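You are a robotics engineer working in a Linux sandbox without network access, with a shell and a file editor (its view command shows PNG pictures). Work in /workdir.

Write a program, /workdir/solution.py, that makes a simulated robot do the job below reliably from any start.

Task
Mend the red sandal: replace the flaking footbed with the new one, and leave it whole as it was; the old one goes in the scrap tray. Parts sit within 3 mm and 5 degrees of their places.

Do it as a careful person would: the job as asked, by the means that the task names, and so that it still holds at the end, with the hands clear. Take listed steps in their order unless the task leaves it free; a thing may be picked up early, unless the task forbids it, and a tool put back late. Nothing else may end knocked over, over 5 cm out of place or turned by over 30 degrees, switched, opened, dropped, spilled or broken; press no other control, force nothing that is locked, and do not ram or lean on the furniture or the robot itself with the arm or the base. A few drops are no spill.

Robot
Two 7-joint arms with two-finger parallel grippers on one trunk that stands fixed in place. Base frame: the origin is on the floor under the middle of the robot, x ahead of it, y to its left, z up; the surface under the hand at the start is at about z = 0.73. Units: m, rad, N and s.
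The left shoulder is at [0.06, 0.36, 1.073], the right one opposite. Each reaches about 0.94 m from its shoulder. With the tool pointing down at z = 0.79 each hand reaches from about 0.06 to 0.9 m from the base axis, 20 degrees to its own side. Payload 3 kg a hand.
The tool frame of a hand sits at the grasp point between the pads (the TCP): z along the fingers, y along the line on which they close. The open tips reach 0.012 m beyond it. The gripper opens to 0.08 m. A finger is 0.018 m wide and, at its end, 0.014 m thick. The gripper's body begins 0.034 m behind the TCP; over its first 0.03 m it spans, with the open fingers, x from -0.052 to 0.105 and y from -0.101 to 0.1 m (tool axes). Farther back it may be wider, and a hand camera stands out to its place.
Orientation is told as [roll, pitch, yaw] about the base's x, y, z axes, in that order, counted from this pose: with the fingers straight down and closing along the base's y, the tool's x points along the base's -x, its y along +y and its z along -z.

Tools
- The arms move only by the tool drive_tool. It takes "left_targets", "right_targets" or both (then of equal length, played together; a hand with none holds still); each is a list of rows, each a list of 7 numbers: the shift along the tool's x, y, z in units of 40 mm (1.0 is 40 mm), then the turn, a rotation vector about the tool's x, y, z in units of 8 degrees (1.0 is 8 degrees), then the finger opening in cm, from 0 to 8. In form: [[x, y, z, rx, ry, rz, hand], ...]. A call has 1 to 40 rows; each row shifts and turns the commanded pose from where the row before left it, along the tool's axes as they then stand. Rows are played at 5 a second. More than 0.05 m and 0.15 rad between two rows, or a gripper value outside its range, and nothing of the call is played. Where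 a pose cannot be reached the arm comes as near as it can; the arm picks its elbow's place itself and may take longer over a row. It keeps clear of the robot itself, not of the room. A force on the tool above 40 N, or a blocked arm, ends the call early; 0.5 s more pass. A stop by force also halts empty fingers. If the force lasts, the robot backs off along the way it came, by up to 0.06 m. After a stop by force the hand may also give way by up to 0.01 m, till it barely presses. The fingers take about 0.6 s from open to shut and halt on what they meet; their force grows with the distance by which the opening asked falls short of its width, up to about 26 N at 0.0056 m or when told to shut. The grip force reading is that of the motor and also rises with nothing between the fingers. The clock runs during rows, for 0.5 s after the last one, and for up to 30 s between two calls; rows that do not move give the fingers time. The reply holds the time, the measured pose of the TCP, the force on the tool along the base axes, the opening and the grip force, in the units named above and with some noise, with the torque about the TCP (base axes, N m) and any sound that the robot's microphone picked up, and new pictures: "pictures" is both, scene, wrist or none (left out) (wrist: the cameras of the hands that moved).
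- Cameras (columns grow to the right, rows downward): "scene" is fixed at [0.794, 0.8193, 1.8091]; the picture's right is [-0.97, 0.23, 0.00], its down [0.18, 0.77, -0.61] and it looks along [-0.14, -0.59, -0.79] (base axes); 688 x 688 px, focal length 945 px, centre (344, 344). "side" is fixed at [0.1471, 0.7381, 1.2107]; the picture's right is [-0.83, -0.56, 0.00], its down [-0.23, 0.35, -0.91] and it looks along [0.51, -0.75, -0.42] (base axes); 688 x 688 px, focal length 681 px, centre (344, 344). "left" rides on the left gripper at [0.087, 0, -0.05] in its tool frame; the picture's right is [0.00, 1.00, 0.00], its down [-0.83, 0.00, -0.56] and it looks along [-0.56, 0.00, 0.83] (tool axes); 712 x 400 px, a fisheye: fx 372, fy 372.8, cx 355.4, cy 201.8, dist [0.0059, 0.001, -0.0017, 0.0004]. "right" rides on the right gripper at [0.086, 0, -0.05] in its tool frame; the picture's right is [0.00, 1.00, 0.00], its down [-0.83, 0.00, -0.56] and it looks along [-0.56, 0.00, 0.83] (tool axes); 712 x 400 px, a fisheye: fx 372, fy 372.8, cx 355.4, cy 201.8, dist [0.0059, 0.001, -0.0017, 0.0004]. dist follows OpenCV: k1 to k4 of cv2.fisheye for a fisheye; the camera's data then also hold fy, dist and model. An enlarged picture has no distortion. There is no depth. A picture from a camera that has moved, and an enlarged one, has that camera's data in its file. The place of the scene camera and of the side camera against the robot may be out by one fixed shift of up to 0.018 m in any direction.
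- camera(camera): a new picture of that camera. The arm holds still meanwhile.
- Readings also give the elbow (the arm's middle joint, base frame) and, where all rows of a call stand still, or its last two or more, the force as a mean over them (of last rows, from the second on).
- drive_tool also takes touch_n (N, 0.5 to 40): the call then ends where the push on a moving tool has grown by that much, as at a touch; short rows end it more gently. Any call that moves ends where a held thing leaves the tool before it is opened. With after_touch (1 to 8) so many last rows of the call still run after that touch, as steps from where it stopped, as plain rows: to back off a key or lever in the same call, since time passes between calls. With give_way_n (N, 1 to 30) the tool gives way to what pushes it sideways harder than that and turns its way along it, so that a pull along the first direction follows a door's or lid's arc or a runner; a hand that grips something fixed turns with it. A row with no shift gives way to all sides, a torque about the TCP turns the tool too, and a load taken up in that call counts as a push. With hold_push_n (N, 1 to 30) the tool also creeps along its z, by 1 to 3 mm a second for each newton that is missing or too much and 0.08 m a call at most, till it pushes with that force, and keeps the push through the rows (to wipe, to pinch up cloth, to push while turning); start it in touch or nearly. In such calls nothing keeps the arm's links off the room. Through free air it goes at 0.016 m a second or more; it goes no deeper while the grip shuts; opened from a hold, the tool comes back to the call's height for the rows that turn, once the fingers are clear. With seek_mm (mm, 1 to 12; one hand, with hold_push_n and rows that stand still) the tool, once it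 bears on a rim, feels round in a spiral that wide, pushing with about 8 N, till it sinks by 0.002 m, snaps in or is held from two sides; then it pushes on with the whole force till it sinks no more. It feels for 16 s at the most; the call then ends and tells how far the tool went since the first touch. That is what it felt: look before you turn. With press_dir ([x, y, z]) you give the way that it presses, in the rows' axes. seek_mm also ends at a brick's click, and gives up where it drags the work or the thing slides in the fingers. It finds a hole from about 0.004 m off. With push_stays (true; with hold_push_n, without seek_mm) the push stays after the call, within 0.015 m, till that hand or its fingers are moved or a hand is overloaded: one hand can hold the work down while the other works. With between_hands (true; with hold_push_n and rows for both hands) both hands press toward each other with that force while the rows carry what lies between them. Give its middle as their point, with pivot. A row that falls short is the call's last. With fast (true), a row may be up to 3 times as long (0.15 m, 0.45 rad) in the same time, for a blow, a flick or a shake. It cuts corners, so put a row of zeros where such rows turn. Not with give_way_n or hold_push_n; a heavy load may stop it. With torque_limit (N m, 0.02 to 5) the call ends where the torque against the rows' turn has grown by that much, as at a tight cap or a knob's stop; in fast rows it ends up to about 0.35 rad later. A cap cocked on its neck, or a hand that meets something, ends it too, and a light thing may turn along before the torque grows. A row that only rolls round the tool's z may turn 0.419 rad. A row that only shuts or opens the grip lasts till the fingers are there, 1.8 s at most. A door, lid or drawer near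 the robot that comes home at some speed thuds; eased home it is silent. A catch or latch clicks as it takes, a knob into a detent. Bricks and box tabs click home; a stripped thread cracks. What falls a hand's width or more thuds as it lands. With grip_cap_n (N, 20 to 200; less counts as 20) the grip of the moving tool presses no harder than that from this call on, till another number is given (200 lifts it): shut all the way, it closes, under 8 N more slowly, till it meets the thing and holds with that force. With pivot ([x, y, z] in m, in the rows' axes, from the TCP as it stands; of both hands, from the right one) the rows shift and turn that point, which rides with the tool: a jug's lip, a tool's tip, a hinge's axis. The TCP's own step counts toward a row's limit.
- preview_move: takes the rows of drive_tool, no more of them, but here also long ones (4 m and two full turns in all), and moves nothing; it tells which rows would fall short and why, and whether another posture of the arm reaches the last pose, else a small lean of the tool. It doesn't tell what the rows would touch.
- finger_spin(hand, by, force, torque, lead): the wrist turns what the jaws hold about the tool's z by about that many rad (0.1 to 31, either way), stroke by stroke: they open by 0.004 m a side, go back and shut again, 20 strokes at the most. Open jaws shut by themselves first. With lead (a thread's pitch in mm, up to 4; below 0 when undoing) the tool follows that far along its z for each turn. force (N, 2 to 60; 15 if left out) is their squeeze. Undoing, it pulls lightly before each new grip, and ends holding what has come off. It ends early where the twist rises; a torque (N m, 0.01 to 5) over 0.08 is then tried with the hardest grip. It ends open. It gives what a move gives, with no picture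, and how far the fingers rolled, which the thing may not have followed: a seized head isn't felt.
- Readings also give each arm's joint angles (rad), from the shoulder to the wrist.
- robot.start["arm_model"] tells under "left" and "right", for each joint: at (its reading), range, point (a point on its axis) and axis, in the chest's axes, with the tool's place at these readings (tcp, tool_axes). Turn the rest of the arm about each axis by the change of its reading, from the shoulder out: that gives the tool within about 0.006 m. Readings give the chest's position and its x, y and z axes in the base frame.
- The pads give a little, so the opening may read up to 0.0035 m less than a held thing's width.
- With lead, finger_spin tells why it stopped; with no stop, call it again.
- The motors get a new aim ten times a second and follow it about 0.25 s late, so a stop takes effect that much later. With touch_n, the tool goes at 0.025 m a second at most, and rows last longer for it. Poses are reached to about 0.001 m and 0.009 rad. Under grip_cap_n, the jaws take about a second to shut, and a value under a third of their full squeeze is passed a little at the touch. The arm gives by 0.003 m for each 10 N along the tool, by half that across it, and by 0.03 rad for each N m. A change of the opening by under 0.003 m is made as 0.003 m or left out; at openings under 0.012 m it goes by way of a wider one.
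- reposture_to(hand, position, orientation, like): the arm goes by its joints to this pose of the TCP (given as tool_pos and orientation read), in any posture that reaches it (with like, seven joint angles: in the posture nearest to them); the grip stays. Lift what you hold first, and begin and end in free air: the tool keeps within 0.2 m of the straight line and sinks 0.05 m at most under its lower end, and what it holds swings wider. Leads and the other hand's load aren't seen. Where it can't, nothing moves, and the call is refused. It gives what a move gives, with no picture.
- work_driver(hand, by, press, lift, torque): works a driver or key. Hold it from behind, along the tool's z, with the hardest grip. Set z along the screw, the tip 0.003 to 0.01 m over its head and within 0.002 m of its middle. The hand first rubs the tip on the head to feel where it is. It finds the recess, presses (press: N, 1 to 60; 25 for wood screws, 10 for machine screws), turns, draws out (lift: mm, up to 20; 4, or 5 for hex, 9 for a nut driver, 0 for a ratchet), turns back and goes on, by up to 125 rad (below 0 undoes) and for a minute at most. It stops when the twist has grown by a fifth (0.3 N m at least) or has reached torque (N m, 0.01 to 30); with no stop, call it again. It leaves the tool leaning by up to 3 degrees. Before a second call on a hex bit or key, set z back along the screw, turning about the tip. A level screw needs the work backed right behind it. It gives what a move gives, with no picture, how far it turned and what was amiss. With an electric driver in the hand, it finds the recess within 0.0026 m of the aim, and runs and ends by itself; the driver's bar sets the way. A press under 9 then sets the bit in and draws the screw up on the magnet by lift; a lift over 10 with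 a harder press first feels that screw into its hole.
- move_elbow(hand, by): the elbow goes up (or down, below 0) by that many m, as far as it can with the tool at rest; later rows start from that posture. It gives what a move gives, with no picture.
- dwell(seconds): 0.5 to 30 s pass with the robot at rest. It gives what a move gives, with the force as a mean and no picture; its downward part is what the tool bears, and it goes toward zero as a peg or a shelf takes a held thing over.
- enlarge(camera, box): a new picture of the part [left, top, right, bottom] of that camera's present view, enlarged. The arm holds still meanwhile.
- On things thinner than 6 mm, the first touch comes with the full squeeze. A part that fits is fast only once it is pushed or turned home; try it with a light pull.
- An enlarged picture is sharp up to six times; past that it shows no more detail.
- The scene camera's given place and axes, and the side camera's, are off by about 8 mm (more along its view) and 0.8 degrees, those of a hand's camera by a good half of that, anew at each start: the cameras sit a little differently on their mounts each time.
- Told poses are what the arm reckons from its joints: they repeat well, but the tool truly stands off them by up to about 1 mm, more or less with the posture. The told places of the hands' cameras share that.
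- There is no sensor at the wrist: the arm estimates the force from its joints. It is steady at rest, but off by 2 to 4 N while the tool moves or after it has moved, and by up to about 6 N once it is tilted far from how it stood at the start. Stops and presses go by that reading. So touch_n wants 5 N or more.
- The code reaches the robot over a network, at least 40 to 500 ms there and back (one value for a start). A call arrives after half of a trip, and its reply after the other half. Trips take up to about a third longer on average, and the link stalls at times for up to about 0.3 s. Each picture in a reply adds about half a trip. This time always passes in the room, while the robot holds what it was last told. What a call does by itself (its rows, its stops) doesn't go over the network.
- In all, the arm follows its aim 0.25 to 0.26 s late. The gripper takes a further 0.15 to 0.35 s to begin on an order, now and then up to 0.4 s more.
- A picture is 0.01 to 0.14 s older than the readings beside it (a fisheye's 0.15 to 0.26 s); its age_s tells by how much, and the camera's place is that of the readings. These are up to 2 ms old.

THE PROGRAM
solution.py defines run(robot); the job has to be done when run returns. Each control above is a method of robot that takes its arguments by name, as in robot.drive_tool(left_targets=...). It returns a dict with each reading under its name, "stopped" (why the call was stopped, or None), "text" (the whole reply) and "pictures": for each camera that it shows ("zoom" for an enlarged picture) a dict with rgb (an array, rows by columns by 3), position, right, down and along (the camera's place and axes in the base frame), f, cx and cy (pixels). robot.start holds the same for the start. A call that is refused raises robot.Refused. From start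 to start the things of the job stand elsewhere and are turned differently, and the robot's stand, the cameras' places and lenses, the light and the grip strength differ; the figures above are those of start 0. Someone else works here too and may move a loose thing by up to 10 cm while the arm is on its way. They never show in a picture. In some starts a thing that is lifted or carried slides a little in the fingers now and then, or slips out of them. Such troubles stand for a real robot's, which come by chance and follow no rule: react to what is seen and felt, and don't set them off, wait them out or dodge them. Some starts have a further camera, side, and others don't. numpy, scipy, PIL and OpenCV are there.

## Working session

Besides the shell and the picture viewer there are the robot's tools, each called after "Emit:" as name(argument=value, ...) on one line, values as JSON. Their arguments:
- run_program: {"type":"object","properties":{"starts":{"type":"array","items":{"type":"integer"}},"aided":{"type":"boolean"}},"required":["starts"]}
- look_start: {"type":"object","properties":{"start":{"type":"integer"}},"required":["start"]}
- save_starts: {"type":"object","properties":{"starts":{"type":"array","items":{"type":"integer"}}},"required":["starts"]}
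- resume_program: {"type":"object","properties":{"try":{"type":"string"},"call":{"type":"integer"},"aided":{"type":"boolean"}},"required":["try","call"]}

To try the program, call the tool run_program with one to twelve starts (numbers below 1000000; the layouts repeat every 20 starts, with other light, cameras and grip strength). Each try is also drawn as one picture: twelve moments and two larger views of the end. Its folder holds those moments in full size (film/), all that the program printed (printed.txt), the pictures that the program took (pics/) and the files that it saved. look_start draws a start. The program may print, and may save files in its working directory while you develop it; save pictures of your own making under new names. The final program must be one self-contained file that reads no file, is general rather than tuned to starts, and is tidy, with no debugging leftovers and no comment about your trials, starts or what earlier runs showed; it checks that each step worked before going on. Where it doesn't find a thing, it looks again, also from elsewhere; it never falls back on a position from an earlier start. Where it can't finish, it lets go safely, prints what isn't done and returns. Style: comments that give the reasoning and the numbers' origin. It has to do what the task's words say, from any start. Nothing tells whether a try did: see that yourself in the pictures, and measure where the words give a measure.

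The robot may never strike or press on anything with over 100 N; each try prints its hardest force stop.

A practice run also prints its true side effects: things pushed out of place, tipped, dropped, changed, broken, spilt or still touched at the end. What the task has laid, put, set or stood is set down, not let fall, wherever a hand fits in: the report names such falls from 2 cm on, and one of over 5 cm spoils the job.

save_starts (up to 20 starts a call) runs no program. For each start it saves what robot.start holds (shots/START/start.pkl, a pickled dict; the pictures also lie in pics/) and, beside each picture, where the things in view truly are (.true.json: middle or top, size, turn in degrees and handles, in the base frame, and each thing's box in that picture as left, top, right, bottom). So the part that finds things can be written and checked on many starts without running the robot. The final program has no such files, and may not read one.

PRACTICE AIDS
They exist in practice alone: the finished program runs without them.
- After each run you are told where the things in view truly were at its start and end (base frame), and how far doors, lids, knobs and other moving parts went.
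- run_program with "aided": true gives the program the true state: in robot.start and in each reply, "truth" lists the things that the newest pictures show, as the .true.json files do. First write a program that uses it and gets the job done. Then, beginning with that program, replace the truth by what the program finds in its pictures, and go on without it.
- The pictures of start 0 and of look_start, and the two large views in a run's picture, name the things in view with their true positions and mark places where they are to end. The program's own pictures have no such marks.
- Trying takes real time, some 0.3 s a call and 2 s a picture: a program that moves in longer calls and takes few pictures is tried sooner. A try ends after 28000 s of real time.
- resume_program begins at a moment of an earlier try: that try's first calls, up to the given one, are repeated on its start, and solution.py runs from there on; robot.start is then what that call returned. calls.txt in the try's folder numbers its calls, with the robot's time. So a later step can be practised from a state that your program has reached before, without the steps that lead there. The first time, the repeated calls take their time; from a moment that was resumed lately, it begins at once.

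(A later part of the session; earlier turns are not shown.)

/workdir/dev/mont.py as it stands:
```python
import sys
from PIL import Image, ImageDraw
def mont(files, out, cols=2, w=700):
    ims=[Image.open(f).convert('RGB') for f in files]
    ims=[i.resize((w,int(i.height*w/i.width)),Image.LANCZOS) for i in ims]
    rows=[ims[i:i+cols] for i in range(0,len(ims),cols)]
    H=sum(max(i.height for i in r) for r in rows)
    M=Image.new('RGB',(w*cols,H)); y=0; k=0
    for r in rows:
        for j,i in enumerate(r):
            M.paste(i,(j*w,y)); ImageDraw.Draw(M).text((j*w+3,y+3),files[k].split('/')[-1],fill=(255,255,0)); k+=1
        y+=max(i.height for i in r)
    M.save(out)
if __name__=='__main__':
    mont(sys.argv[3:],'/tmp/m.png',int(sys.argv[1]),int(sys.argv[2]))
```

Emit:
run_program(starts=[301,302,304,305,307,308,310,311,320,323,333,339], aided=false)

```text
start 301: the program ran to its end; ended at 774 s after 483 calls; force stops 0; side effects: none; picture: runs/061_start301/film.png
truly, at the start (base frame, m): red sandal sole middle [0.614, -0.073, 0.747], turned -103.0 degrees; new footbed middle [0.672, 0.19, 0.748], turned 0.0 degrees; heel pad middle [0.634, 0.015, 0.757], turned -103.0 degrees; toe strap middle [0.602, -0.126, 0.775], turned -103.0 degrees; ankle strap middle [0.631, 0.003, 0.786], turned -103.0 degrees; brass cap middle [0.545, -0.113, 0.763], turned -103.0 degrees; brass cap middle [0.658, -0.139, 0.763], turned -103.0 degrees; brass cap middle [0.58, -0.003, 0.763], turned -103.0 degrees; brass cap middle [0.675, -0.025, 0.763], turned -103.0 degrees; flaking footbed middle [0.614, -0.073, 0.751], turned -103.0 degrees; scrap tray top [0.641, -0.385, 0.734], turned -103.0 degrees; scrap tray middle [0.641, -0.385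, 0.745], turned -103.0 degrees
truly, at the end (base frame, m): red sandal sole middle [0.613, -0.072, 0.747], turned -102.0 degrees; new footbed middle [0.613, -0.071, 0.751], turned -101.0 degrees; heel pad middle [0.63, 0.017, 0.757], turned -100.0 degrees; toe strap middle [0.602, -0.125, 0.775], turned -102.0 degrees; ankle strap middle [0.628, 0.005, 0.786], turned -101.0 degrees; brass cap middle [0.545, -0.114, 0.763], turned -101.0 degrees; brass cap middle [0.658, -0.137, 0.763], turned -102.0 degrees; brass cap middle [0.577, -0.003, 0.763], turned -101.0 degrees; brass cap middle [0.673, -0.023, 0.763], turned -101.0 degrees; flaking footbed middle [0.639, -0.385, 0.736], turned -13.0 degrees; scrap tray top [0.641, -0.385, 0.734], turned -103.0 degrees; scrap tray middle [0.641, -0.385, 0.745], turned -103.0 degrees
Done.

start 302: the program ran to its end; ended at 744 s after 484 calls; force stops 0; side effects: none; picture: runs/061_start302/film.png
truly, at the start (base frame, m): red sandal sole middle [0.614, 0.106, 0.747], turned -121.0 degrees; new footbed middle [0.672, 0.34, 0.748], turned 0.0 degrees; heel pad middle [0.661, 0.184, 0.757], turned -121.0 degrees; toe strap middle [0.586, 0.059, 0.775], turned -121.0 degrees; ankle strap middle [0.654, 0.173, 0.786], turned -121.0 degrees; brass cap middle [0.536, 0.089, 0.763], turned -121.0 degrees; brass cap middle [0.636, 0.029, 0.763], turned -121.0 degrees; brass cap middle [0.603, 0.183, 0.763], turned -121.0 degrees; brass cap middle [0.687, 0.133, 0.763], turned -121.0 degrees; flaking footbed middle [0.614, 0.106, 0.751], turned -121.0 degrees; scrap tray top [0.581, -0.23, 0.734], turned -78.0 degrees; scrap tray middle [0.581, -0.23, 0.745], turned -78.0 degrees; leaflet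 middle [0.909, 0.026, 0.863], turned -94.0 degrees
truly, at the end (base frame, m): red sandal sole middle [0.612, 0.107, 0.747], turned -120.0 degrees; new footbed middle [0.612, 0.108, 0.751], turned -120.0 degrees; heel pad middle [0.655, 0.186, 0.757], turned -131.0 degrees; toe strap middle [0.585, 0.06, 0.775], turned -120.0 degrees; ankle strap middle [0.65, 0.176, 0.786], turned -119.0 degrees; brass cap middle [0.535, 0.089, 0.763], turned -120.0 degrees; brass cap middle [0.635, 0.031, 0.763], turned -120.0 degrees; brass cap middle [0.6, 0.184, 0.763], turned -120.0 degrees; brass cap middle [0.685, 0.135, 0.763], turned -120.0 degrees; flaking footbed middle [0.581, -0.228, 0.736], turned 12.0 degrees; scrap tray top [0.581, -0.23, 0.734], turned -78.0 degrees; scrap tray middle [0.581, -0.23, 0.745], turned -78.0 degrees
Done.

start 304: the program ran to its end; ended at 843 s after 519 calls; force stops 1, the hardest at 40 N; side effects: none; picture: runs/061_start304/film.png
truly, at the start (base frame, m): red sandal sole middle [0.548, -0.086, 0.747], turned -63.0 degrees; new footbed middle [0.622, 0.24, 0.748], turned 0.0 degrees; heel pad middle [0.507, -0.006, 0.757], turned -63.0 degrees; toe strap middle [0.573, -0.135, 0.775], turned -63.0 degrees; ankle strap middle [0.513, -0.016, 0.786], turned -63.0 degrees; brass cap middle [0.521, -0.161, 0.763], turned -63.0 degrees; brass cap middle [0.625, -0.108, 0.763], turned -63.0 degrees; brass cap middle [0.477, -0.054, 0.763], turned -63.0 degrees; brass cap middle [0.564, -0.01, 0.763], turned -63.0 degrees; flaking footbed middle [0.548, -0.086, 0.751], turned -63.0 degrees; scrap tray top [0.673, -0.357, 0.734], turned -87.0 degrees; scrap tray middle [0.673, -0.357, 0.745], turned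 -87.0 degrees
truly, at the end (base frame, m): red sandal sole middle [0.546, -0.087, 0.747], turned -62.0 degrees; new footbed middle [0.546, -0.086, 0.751], turned -62.0 degrees; heel pad middle [0.504, -0.007, 0.757], turned -63.0 degrees; toe strap middle [0.571, -0.136, 0.775], turned -63.0 degrees; ankle strap middle [0.509, -0.018, 0.786], turned -62.0 degrees; brass cap middle [0.52, -0.162, 0.763], turned -62.0 degrees; brass cap middle [0.623, -0.109, 0.763], turned -63.0 degrees; brass cap middle [0.475, -0.056, 0.763], turned -63.0 degrees; brass cap middle [0.562, -0.011, 0.763], turned -62.0 degrees; flaking footbed middle [0.672, -0.357, 0.736], turned 2.0 degrees; scrap tray top [0.673, -0.357, 0.734], turned -87.0 degrees; scrap tray middle [0.673, -0.357, 0.745], turned -87.0 degrees
Done.

start 305: the program ran to its end; ended at 753 s after 516 calls; force stops 0; side effects: none; picture: runs/061_start305/film.png
truly, at the start (base frame, m): red sandal sole middle [0.688, -0.039, 0.747], turned -55.0 degrees; new footbed middle [0.822, 0.29, 0.748], turned 0.0 degrees; heel pad middle [0.636, 0.035, 0.757], turned -55.0 degrees; toe strap middle [0.719, -0.084, 0.775], turned -55.0 degrees; ankle strap middle [0.643, 0.025, 0.786], turned -55.0 degrees; brass cap middle [0.671, -0.117, 0.763], turned -55.0 degrees; brass cap middle [0.767, -0.051, 0.763], turned -55.0 degrees; brass cap middle [0.613, -0.017, 0.763], turned -55.0 degrees; brass cap middle [0.694, 0.039, 0.763], turned -55.0 degrees; flaking footbed middle [0.688, -0.039, 0.751], turned -55.0 degrees; scrap tray top [0.813, -0.316, 0.734], turned -97.0 degrees
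truly, at the end (base frame, m): red sandal sole middle [0.687, -0.039, 0.747], turned -55.0 degrees; new footbed middle [0.686, -0.039, 0.751], turned -54.0 degrees; heel pad middle [0.633, 0.034, 0.757], turned -54.0 degrees; toe strap middle [0.719, -0.084, 0.775], turned -55.0 degrees; ankle strap middle [0.641, 0.024, 0.786], turned -54.0 degrees; brass cap middle [0.671, -0.117, 0.763], turned -54.0 degrees; brass cap middle [0.766, -0.05, 0.763], turned -55.0 degrees; brass cap middle [0.612, -0.018, 0.763], turned -55.0 degrees; brass cap middle [0.692, 0.038, 0.763], turned -55.0 degrees; flaking footbed middle [0.813, -0.315, 0.736], turned -7.0 degrees; scrap tray top [0.813, -0.316, 0.734], turned -97.0 degrees; scrap tray middle [0.813, -0.316, 0.745], turned -97.0 degrees
Setback: something is in the way at the ankle strap.
Done.

start 307: the program ran to its end; ended at 808 s after 473 calls; force stops 0; side effects: none; picture: runs/061_start307/film.png
truly, at the start (base frame, m): red sandal sole middle [0.545, -0.096, 0.747], turned -127.0 degrees; new footbed middle [0.622, 0.19, 0.748], turned 0.0 degrees; heel pad middle [0.599, -0.024, 0.757], turned -127.0 degrees; toe strap middle [0.511, -0.14, 0.775], turned -127.0 degrees; ankle strap middle [0.592, -0.034, 0.786], turned -127.0 degrees; brass cap middle [0.465, -0.105, 0.763], turned -127.0 degrees; brass cap middle [0.558, -0.175, 0.763], turned -127.0 degrees; brass cap middle [0.542, -0.019, 0.763], turned -127.0 degrees; brass cap middle [0.62, -0.078, 0.763], turned -127.0 degrees; flaking footbed middle [0.545, -0.096, 0.751], turned -127.0 degrees; scrap tray top [0.564, -0.371, 0.734], turned -86.0 degrees; scrap tray middle [0.564, -0.371, 0.745], turned -86.0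 degrees
truly, at the end (base frame, m): red sandal sole middle [0.544, -0.095, 0.747], turned -125.0 degrees; new footbed middle [0.543, -0.094, 0.751], turned -125.0 degrees; heel pad middle [0.594, -0.02, 0.757], turned -124.0 degrees; toe strap middle [0.512, -0.139, 0.775], turned -126.0 degrees; ankle strap middle [0.588, -0.03, 0.786], turned -125.0 degrees; brass cap middle [0.464, -0.106, 0.763], turned -125.0 degrees; brass cap middle [0.559, -0.173, 0.763], turned -126.0 degrees; brass cap middle [0.538, -0.017, 0.763], turned -125.0 degrees; brass cap middle [0.618, -0.074, 0.763], turned -125.0 degrees; flaking footbed middle [0.562, -0.371, 0.736], turned 3.0 degrees; scrap tray top [0.564, -0.371, 0.734], turned -86.0 degrees; scrap tray middle [0.564, -0.371, 0.745], turned -86.0 degrees
Done.

start 308: the program ran to its end; ended at 850 s after 481 calls; force stops 0; side effects: none; picture: runs/061_start308/film.png
truly, at the start (base frame, m): red sandal sole middle [0.443, 0.11, 0.747], turned -47.0 degrees; new footbed middle [0.622, 0.34, 0.748], turned 0.0 degrees; heel pad middle [0.381, 0.175, 0.757], turned -47.0 degrees; toe strap middle [0.481, 0.07, 0.775], turned -47.0 degrees; ankle strap middle [0.39, 0.167, 0.786], turned -47.0 degrees; brass cap middle [0.439, 0.03, 0.763], turned -47.0 degrees; brass cap middle [0.523, 0.11, 0.763], turned -47.0 degrees; brass cap middle [0.366, 0.12, 0.763], turned -47.0 degrees; brass cap middle [0.438, 0.187, 0.763], turned -47.0 degrees; flaking footbed middle [0.443, 0.11, 0.751], turned -47.0 degrees; scrap tray top [0.535, -0.226, 0.734], turned -73.0 degrees; scrap tray middle [0.535, -0.226, 0.745], turned -73.0 degrees; leaflet middle [0.889, 0.199, 0.863], turned -93.0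 degrees
truly, at the end (base frame, m): red sandal sole middle [0.443, 0.109, 0.747], turned -46.0 degrees; new footbed middle [0.442, 0.109, 0.751], turned -46.0 degrees; heel pad middle [0.379, 0.173, 0.757], turned -47.0 degrees; toe strap middle [0.481, 0.07, 0.775], turned -46.0 degrees; ankle strap middle [0.387, 0.164, 0.786], turned -45.0 degrees; brass cap middle [0.439, 0.029, 0.763], turned -46.0 degrees; brass cap middle [0.522, 0.11, 0.763], turned -46.0 degrees; brass cap middle [0.366, 0.118, 0.763], turned -71.0 degrees; brass cap middle [0.436, 0.186, 0.763], turned -46.0 degrees; flaking footbed middle [0.534, -0.225, 0.736], turned 17.0 degrees; scrap tray top [0.535, -0.226, 0.734], turned -73.0 degrees; scrap tray middle [0.535, -0.226, 0.745], turned -73.0 degrees; leaflet middle [0.889, 0.199, 0.863], turned -93.0 degrees
Done.

start 310: the program ran to its end; ended at 776 s after 495 calls; force stops 0; side effects: none; picture: runs/061_start310/film.png
truly, at the start (base frame, m): red sandal sole middle [0.505, 0.047, 0.747], turned -112.0 degrees; new footbed middle [0.622, 0.34, 0.748], turned 0.0 degrees; heel pad middle [0.539, 0.13, 0.757], turned -112.0 degrees; toe strap middle [0.485, -0.004, 0.775], turned -112.0 degrees; ankle strap middle [0.534, 0.119, 0.786], turned -112.0 degrees; brass cap middle [0.431, 0.018, 0.763], turned -112.0 degrees; brass cap middle [0.539, -0.026, 0.763], turned -112.0 degrees; brass cap middle [0.482, 0.121, 0.763], turned -112.0 degrees; brass cap middle [0.573, 0.084, 0.763], turned -112.0 degrees; flaking footbed middle [0.505, 0.047, 0.751], turned -112.0 degrees; scrap tray top [0.618, -0.223, 0.734], turned -95.0 degrees; scrap tray middle [0.618, -0.223, 0.745], turned -95.0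 degrees; leaflet middle [0.878, 0.132, 0.863], turned -90.0 degrees
truly, at the end (base frame, m): red sandal sole middle [0.504, 0.047, 0.747], turned -110.0 degrees; new footbed middle [0.504, 0.046, 0.751], turned -110.0 degrees; heel pad middle [0.534, 0.131, 0.757], turned -110.0 degrees; toe strap middle [0.485, -0.005, 0.775], turned -111.0 degrees; ankle strap middle [0.53, 0.12, 0.786], turned -110.0 degrees; brass cap middle [0.431, 0.015, 0.763], turned -110.0 degrees; brass cap middle [0.54, -0.025, 0.763], turned -111.0 degrees; brass cap middle [0.479, 0.12, 0.763], turned -110.0 degrees; brass cap middle [0.571, 0.086, 0.763], turned -110.0 degrees; flaking footbed middle [0.618, -0.223, 0.736], turned -5.0 degrees; scrap tray top [0.618, -0.223, 0.734], turned -95.0 degrees; scrap tray middle [0.618, -0.223, 0.745], turned -95.0 degrees; leaflet middle [0.878, 0.132, 0.863], turned -90.0 degrees
Done.

start 311: the program ran to its end; ended at 819 s after 531 calls; force stops 0; side effects: none; picture: runs/061_start311/film.png
truly, at the start (base frame, m): red sandal sole middle [0.474, -0.029, 0.747], turned -140.0 degrees; new footbed middle [0.622, 0.29, 0.748], turned 0.0 degrees; heel pad middle [0.543, 0.029, 0.757], turned -140.0 degrees; toe strap middle [0.432, -0.064, 0.775], turned -140.0 degrees; ankle strap middle [0.534, 0.022, 0.786], turned -140.0 degrees; brass cap middle [0.395, -0.019, 0.763], turned -140.0 degrees; brass cap middle [0.469, -0.108, 0.763], turned -140.0 degrees; brass cap middle [0.489, 0.048, 0.763], turned -140.0 degrees; brass cap middle [0.552, -0.027, 0.763], turned -140.0 degrees; flaking footbed middle [0.474, -0.028, 0.751], turned -140.0 degrees; scrap tray top [0.58, -0.314, 0.734],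 turned -89.0 degrees; scrap tray middle [0.58, -0.314, 0.745], turned -89.0 degrees; leaflet middle [0.874, 0.085, 0.863], turned -93.0 degrees
truly, at the end (base frame, m): red sandal sole middle [0.473, -0.028, 0.747], turned -139.0 degrees; new footbed middle [0.474, -0.028, 0.751], turned -138.0 degrees; heel pad middle [0.54, 0.032, 0.757], turned -147.0 degrees; toe strap middle [0.432, -0.064, 0.775], turned -139.0 degrees; ankle strap middle [0.531, 0.024, 0.786], turned -138.0 degrees; brass cap middle [0.394, -0.021, 0.763], turned -138.0 degrees; brass cap middle [0.47, -0.108, 0.763], turned -138.0 degrees; brass cap middle [0.486, 0.048, 0.763], turned -139.0 degrees; brass cap middle [0.551, -0.025, 0.763], turned -133.0 degrees; flaking footbed middle [0.579, -0.313, 0.736], turned 1.0 degrees; scrap tray top [0.58, -0.314, 0.734], turned -89.0 degrees; scrap tray middle [0.58, -0.314, 0.745], turned -89.0 degrees; leaflet middle [0.874, 0.085, 0.863], turned -93.0 degrees
Setback: the fingers missed the left rear cap.
Done.

start 320: the program ran to its end; ended at 816 s after 485 calls; force stops 0; side effects: none; picture: runs/061_start320/film.png
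truly, at the start (base frame, m): red sandal sole middle [0.611, 0.072, 0.747], turned -92.0 degrees; new footbed middle [0.622, 0.34, 0.748], turned 0.0 degrees; heel pad middle [0.613, 0.162, 0.757], turned -92.0 degrees; toe strap middle [0.609, 0.017, 0.775], turned -92.0 degrees; ankle strap middle [0.613, 0.15, 0.786], turned -92.0 degrees; brass cap middle [0.551, 0.019, 0.763], turned -92.0 degrees; brass cap middle [0.667, 0.015, 0.763], turned -92.0 degrees; brass cap middle [0.563, 0.133, 0.763], turned -92.0 degrees; brass cap middle [0.661, 0.13, 0.763], turned -92.0 degrees; flaking footbed middle [0.611, 0.072, 0.751], turned -92.0 degrees; scrap tray top [0.584, -0.197, 0.734], turned -95.0 degrees; scrap tray middle [0.584, -0.197, 0.745], turned -95.0 degrees; leaflet middle [0.879, 0.112, 0.863], turned -88.0 degrees
truly, at the end (base frame, m): red sandal sole middle [0.609, 0.073, 0.747], turned -90.0 degrees; new footbed middle [0.609, 0.072, 0.751], turned -90.0 degrees; heel pad middle [0.608, 0.162, 0.757], turned -93.0 degrees; toe strap middle [0.609, 0.018, 0.775], turned -91.0 degrees; ankle strap middle [0.609, 0.15, 0.786], turned -90.0 degrees; brass cap middle [0.551, 0.018, 0.763], turned -90.0 degrees; brass cap middle [0.667, 0.017, 0.763], turned -91.0 degrees; brass cap middle [0.56, 0.133, 0.763], turned -90.0 degrees; brass cap middle [0.658, 0.132, 0.763], turned -89.0 degrees; flaking footbed middle [0.585, -0.197, 0.736], turned -5.0 degrees; scrap tray top [0.584, -0.197, 0.734], turned -95.0 degrees; scrap tray middle [0.584, -0.197, 0.745], turned -95.0 degrees; leaflet middle [0.879, 0.112, 0.863], turned -88.0 degrees
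Done.

start 323: the program ran to its end; ended at 722 s after 476 calls; force stops 0; side effects: none; picture: runs/061_start323/film.png
truly, at the start (base frame, m): red sandal sole middle [0.671, 0.091, 0.747], turned -90.0 degrees; new footbed middle [0.672, 0.34, 0.748], turned 0.0 degrees; heel pad middle [0.671, 0.182, 0.757], turned -90.0 degrees; toe strap middle [0.671, 0.037, 0.775], turned -90.0 degrees; ankle strap middle [0.671, 0.169, 0.786], turned -90.0 degrees; brass cap middle [0.613, 0.036, 0.763], turned -90.0 degrees; brass cap middle [0.729, 0.037, 0.763], turned -90.0 degrees; brass cap middle [0.622, 0.151, 0.763], turned -90.0 degrees; brass cap middle [0.72, 0.152, 0.763], turned -90.0 degrees; flaking footbed middle [0.671, 0.092, 0.751], turned -90.0 degrees; scrap tray top [0.665, -0.249, 0.734], turned -79.0 degrees; scrap tray middle [0.665, -0.249, 0.745], turned -79.0 degrees
truly, at the end (base frame, m): red sandal sole middle [0.667, 0.091, 0.747], turned -88.0 degrees; new footbed middle [0.667, 0.092, 0.751], turned -88.0 degrees; heel pad middle [0.663, 0.181, 0.757], turned -84.0 degrees; toe strap middle [0.669, 0.036, 0.775], turned -89.0 degrees; ankle strap middle [0.663, 0.169, 0.786], turned -87.0 degrees; brass cap middle [0.611, 0.034, 0.763], turned -87.0 degrees; brass cap middle [0.727, 0.038, 0.763], turned -88.0 degrees; brass cap middle [0.616, 0.149, 0.763], turned -88.0 degrees; brass cap middle [0.714, 0.153, 0.763], turned -88.0 degrees; flaking footbed middle [0.663, -0.249, 0.736], turned 11.0 degrees; scrap tray top [0.665, -0.249, 0.734], turned -79.0 degrees; scrap tray middle [0.665, -0.249, 0.745], turned -79.0 degrees
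Done.

start 333: the program ran to its end; ended at 664 s after 389 calls; force stops 0; side effects: none; picture: runs/061_start333/film.png
truly, at the start (base frame, m): red sandal sole middle [0.667, 0.031, 0.747], turned -61.0 degrees; new footbed middle [0.722, 0.29, 0.748], turned 0.0 degrees; heel pad middle [0.623, 0.109, 0.757], turned -61.0 degrees; toe strap middle [0.693, -0.017, 0.775], turned -61.0 degrees; ankle strap middle [0.629, 0.099, 0.786], turned -61.0 degrees; brass cap middle [0.642, -0.046, 0.763], turned -61.0 degrees; brass cap middle [0.744, 0.011, 0.763], turned -61.0 degrees; brass cap middle [0.594, 0.059, 0.763], turned -61.0 degrees; brass cap middle [0.68, 0.107, 0.763], turned -61.0 degrees; flaking footbed middle [0.666, 0.031, 0.751], turned -61.0 degrees; scrap tray top [0.644, -0.256, 0.734], turned -99.0 degrees; scrap tray middle [0.644, -0.256, 0.745], turned -99.0 degrees
truly, at the end (base frame, m): red sandal sole middle [0.5, 0.0, 0.747], turned 0.0 degrees; new footbed middle [0.722, 0.29, 0.748], turned 0.0 degrees; heel pad middle [0.444, -0.15, 0.737], turned -8.0 degrees; toe strap middle [0.37, -0.135, 0.751], turned 0.0 degrees; ankle strap middle [0.37, 0.134, 0.762], turned 0.0 degrees; brass cap middle [0.593, -0.09, 0.736], turned 89.0 degrees; brass cap middle [0.581, 0.105, 0.736], turned 0.0 degrees; brass cap middle [0.474, -0.09, 0.736], turned 0.0 degrees; brass cap middle [0.475, 0.09, 0.736], turned 0.0 degrees; flaking footbed middle [0.556, -0.091, 0.746], turned 2.0 degrees; scrap tray top [0.644, -0.256, 0.734], turned -99.0 degrees; scrap tray middle [0.644, -0.256, 0.745], turned -99.0 degrees
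Setback: the right hand was stopped (stopped in row 9 (right hand): the held thing left the tool; the commanded pose is now the measured one).
Setback: the right hand was stopped (stopped in row 7 (right hand): the held thing left the tool; the commanded pose is now the measured one).
Setback: no grip on the old footbed serves.
Setback: no grip on the sandal serves.
Setback: no grip on the sandal serves.
Setback: no grip on the sandal serves.
Setback: no grip on the sandal serves.
Not done: throw out the old footbed, put on the new footbed, put on the heel pad, put on the toe strap, put on the ankle strap, put on the right rear cap, put on the left rear cap, put on the right front cap, put on the left front cap, put back the sandal

start 339: the program ran to its end; ended at 800 s after 487 calls; force stops 0; side effects: none; picture: runs/061_start339/film.png
truly, at the start (base frame, m): red sandal sole middle [0.451, 0.081, 0.747], turned -110.0 degrees; new footbed middle [0.622, 0.34, 0.748], turned 0.0 degrees; heel pad middle [0.482, 0.165, 0.757], turned -110.0 degrees; toe strap middle [0.432, 0.029, 0.775], turned -110.0 degrees; ankle strap middle [0.478, 0.154, 0.786], turned -110.0 degrees; brass cap middle [0.378, 0.049, 0.763], turned -110.0 degrees; brass cap middle [0.487, 0.009, 0.763], turned -110.0 degrees; brass cap middle [0.426, 0.154, 0.763], turned -110.0 degrees; brass cap middle [0.518, 0.12, 0.763], turned -110.0 degrees; flaking footbed middle [0.451, 0.081, 0.751], turned -110.0 degrees; scrap tray top [0.617, -0.256, 0.734], turned -92.0 degrees; scrap tray middle [0.617, -0.256, 0.745], turned -92.0 degrees; leaflet middle [0.862, 0.083, 0.863], turned -88.0 degrees
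truly, at the end (base frame, m): red sandal sole middle [0.451, 0.081, 0.747], turned -109.0 degrees; new footbed middle [0.451, 0.08, 0.751], turned -109.0 degrees; heel pad middle [0.479, 0.165, 0.757], turned -119.0 degrees; toe strap middle [0.432, 0.029, 0.775], turned -110.0 degrees; ankle strap middle [0.476, 0.155, 0.786], turned -109.0 degrees; brass cap middle [0.378, 0.048, 0.763], turned -109.0 degrees; brass cap middle [0.488, 0.01, 0.763], turned -110.0 degrees; brass cap middle [0.425, 0.154, 0.763], turned -110.0 degrees; brass cap middle [0.517, 0.121, 0.763], turned -109.0 degrees; flaking footbed middle [0.616, -0.256, 0.736], turned -1.0 degrees; scrap tray top [0.617, -0.256, 0.734], turned -92.0 degrees; scrap tray middle [0.617, -0.256, 0.745], turned -92.0 degrees; leaflet middle [0.862, 0.083, 0.863], turned -88.0 degrees
Done.
```

View /workdir/runs/061_start333/film.png

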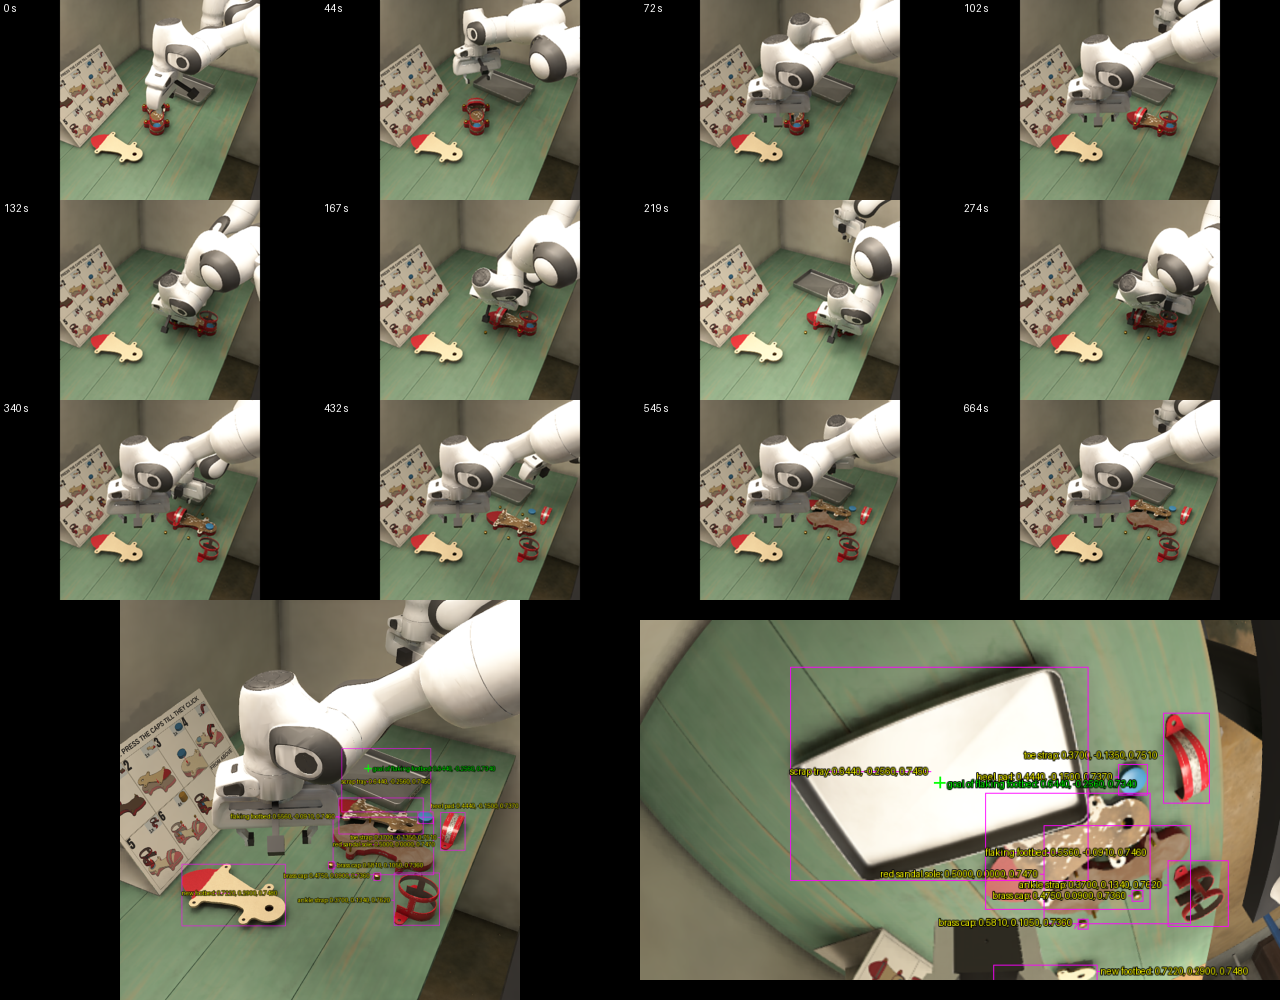

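```bash
cd /workdir && cp solution.py /tmp/fallback_061.py && cp -r src /tmp/src_061 && ls runs/061_start333 runs/061_start333/film; ls runs/061_start333/pics | grep png | tail -32 | tr '\n' ' '; sed -n 255,392p runs/061_start333/calls.txt | cut -c1-110 | grep -v preview_move
```

```text
runs/061_start333:
calls.txt
film
film.png
pics
printed.txt
solution.py

runs/061_start333/film:
00_0s.png
01_44s.png
02_72s.png
03_102s.png
04_132s.png
05_167s.png
06_219s.png
07_274s.png
08_340s.png
09_432s.png
10_545s.png
11_664s.png
320_zoom.png 324_right.png 334_right.png 337_right.png 341_right.png 344_right.png 347_right.png 350_right.png 354_right.png 357_right.png 360_right.png 363_right.png 366_right.png 369_right.png 373_right.png 376_right.png 379_right.png 382_right.png 385_right.png 389_right.png 392_right.png 395_right.png 398_right.png 401_right.png 405_right.png 408_right.png 412_right.png 415_right.png 419_right.png 424_right.png 427_right.png 431_right.png 255 410.6 s drive_tool
256 410.7 s camera
257 410.9 s enlarge
259 414.4 s drive_tool
260 415.4 s reposture_to
261 415.5 s camera
262 415.7 s enlarge
264 419.2 s drive_tool
265 419.3 s camera
266 419.5 s enlarge
268 437.2 s drive_tool
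269 437.5 s camera
270 437.7 s enlarge
271 439.0 s drive_tool
272 443.2 s drive_tool
273 444.3 s drive_tool
274 445.8 s drive_tool
275 448.4 s drive_tool
276 449.4 s drive_tool
277 449.6 s camera
278 449.8 s enlarge
279 451.9 s drive_tool
280 453.1 s drive_tool
281 455.0 s drive_tool
282 455.1 s camera
283 455.3 s enlarge
285 457.5 s drive_tool
286 457.7 s camera
287 459.0 s drive_tool
288 463.3 s drive_tool
289 464.8 s drive_tool
290 467.4 s drive_tool
291 470.0 s drive_tool
292 470.8 s drive_tool
293 472.7 s drive_tool
295 475.0 s drive_tool
296 475.1 s camera
298 478.6 s drive_tool
299 478.8 s camera
301 482.3 s drive_tool
302 482.4 s camera
304 494.6 s drive_tool
305 494.7 s camera
307 498.2 s drive_tool
308 498.3 s camera
310 501.8 s drive_tool
311 501.9 s camera
313 512.4 s drive_tool
314 512.5 s camera
316 515.9 s drive_tool
317 516.1 s camera
319 519.7 s drive_tool
320 519.8 s camera
322 531.7 s drive_tool
323 531.8 s camera
325 535.3 s drive_tool
326 535.4 s camera
328 538.9 s drive_tool
329 539.0 s camera
331 549.6 s drive_tool
332 549.7 s camera
334 553.2 s drive_tool
335 553.3 s camera
337 556.8 s drive_tool
338 556.9 s camera
340 568.2 s drive_tool
341 568.4 s camera
343 571.8 s drive_tool
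344 571.9 s camera
346 575.4 s drive_tool
347 575.5 s camera
349 585.5 s drive_tool
350 585.6 s camera
352 589.1 s drive_tool
353 589.2 s camera
355 592.7 s drive_tool
356 592.8 s camera
358 604.2 s drive_tool
359 604.3 s camera
361 607.8 s drive_tool
362 607.9 s camera
364 611.4 s drive_tool
365 611.5 s camera
367 623.3 s drive_tool
368 624.5 s reposture_to
369 624.6 s camera
371 628.1 s drive_tool
372 628.2 s camera
374 631.7 s drive_tool
375 632.9 s reposture_to
376 633.0 s camera
378 645.0 s drive_tool
379 646.2 s reposture_to
380 646.3 s camera
382 649.8 s drive_tool
383 649.9 s camera
385 653.3 s drive_tool
386 654.5 s reposture_to
387 654.6 s camera
388 662.5 s drive_tool
389 663.6 s reposture_to
```

```bash
cd /workdir && ls runs/061_start333/pics | grep png | sed -n '52,75p' | tr '\n' ' '; echo; sed -n 222,256p runs/061_start333/calls.txt | tr '\n' ';'; P=runs/061_start333/pics; python3 dev/mont.py 2 1400 $P/324_right.png $P/334_right.png $P/337_right.png $P/341_right.png $P/344_right.png $P/347_right.png
```

```text
292_right.png 293_zoom.png 297_right.png 298_zoom.png 301_right.png 302_zoom.png 306_right.png 307_zoom.png 314_right.png 315_zoom.png 319_right.png 320_zoom.png 324_right.png 334_right.png 337_right.png 341_right.png 344_right.png 347_right.png 350_right.png 354_right.png 357_right.png 360_right.png 363_right.png 366_right.png 
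222 351.4 s drive_tool;223 354.7 s drive_tool;224 354.9 s camera;225 357.4 s drive_tool;226 358.6 s drive_tool;227 360.4 s drive_tool;228 360.6 s camera;229 361.3 s preview_move;230 364.5 s drive_tool;231 364.7 s camera;232 365.9 s drive_tool;233 370.2 s drive_tool;234 371.2 s drive_tool;235 372.2 s drive_tool;236 373.9 s drive_tool;237 376.6 s drive_tool;238 378.8 s drive_tool;239 379.6 s drive_tool;240 381.4 s drive_tool;241 381.6 s preview_move;242 383.4 s drive_tool;243 383.5 s camera;244 383.8 s enlarge;245 384.0 s preview_move;246 387.2 s drive_tool;247 387.4 s camera;248 387.5 s enlarge;249 387.8 s preview_move;250 391.0 s drive_tool;251 392.2 s reposture_to;252 392.4 s camera;253 392.6 s enlarge;254 405.1 s preview_move;255 410.6 s drive_tool;256 410.7 s camera;
```

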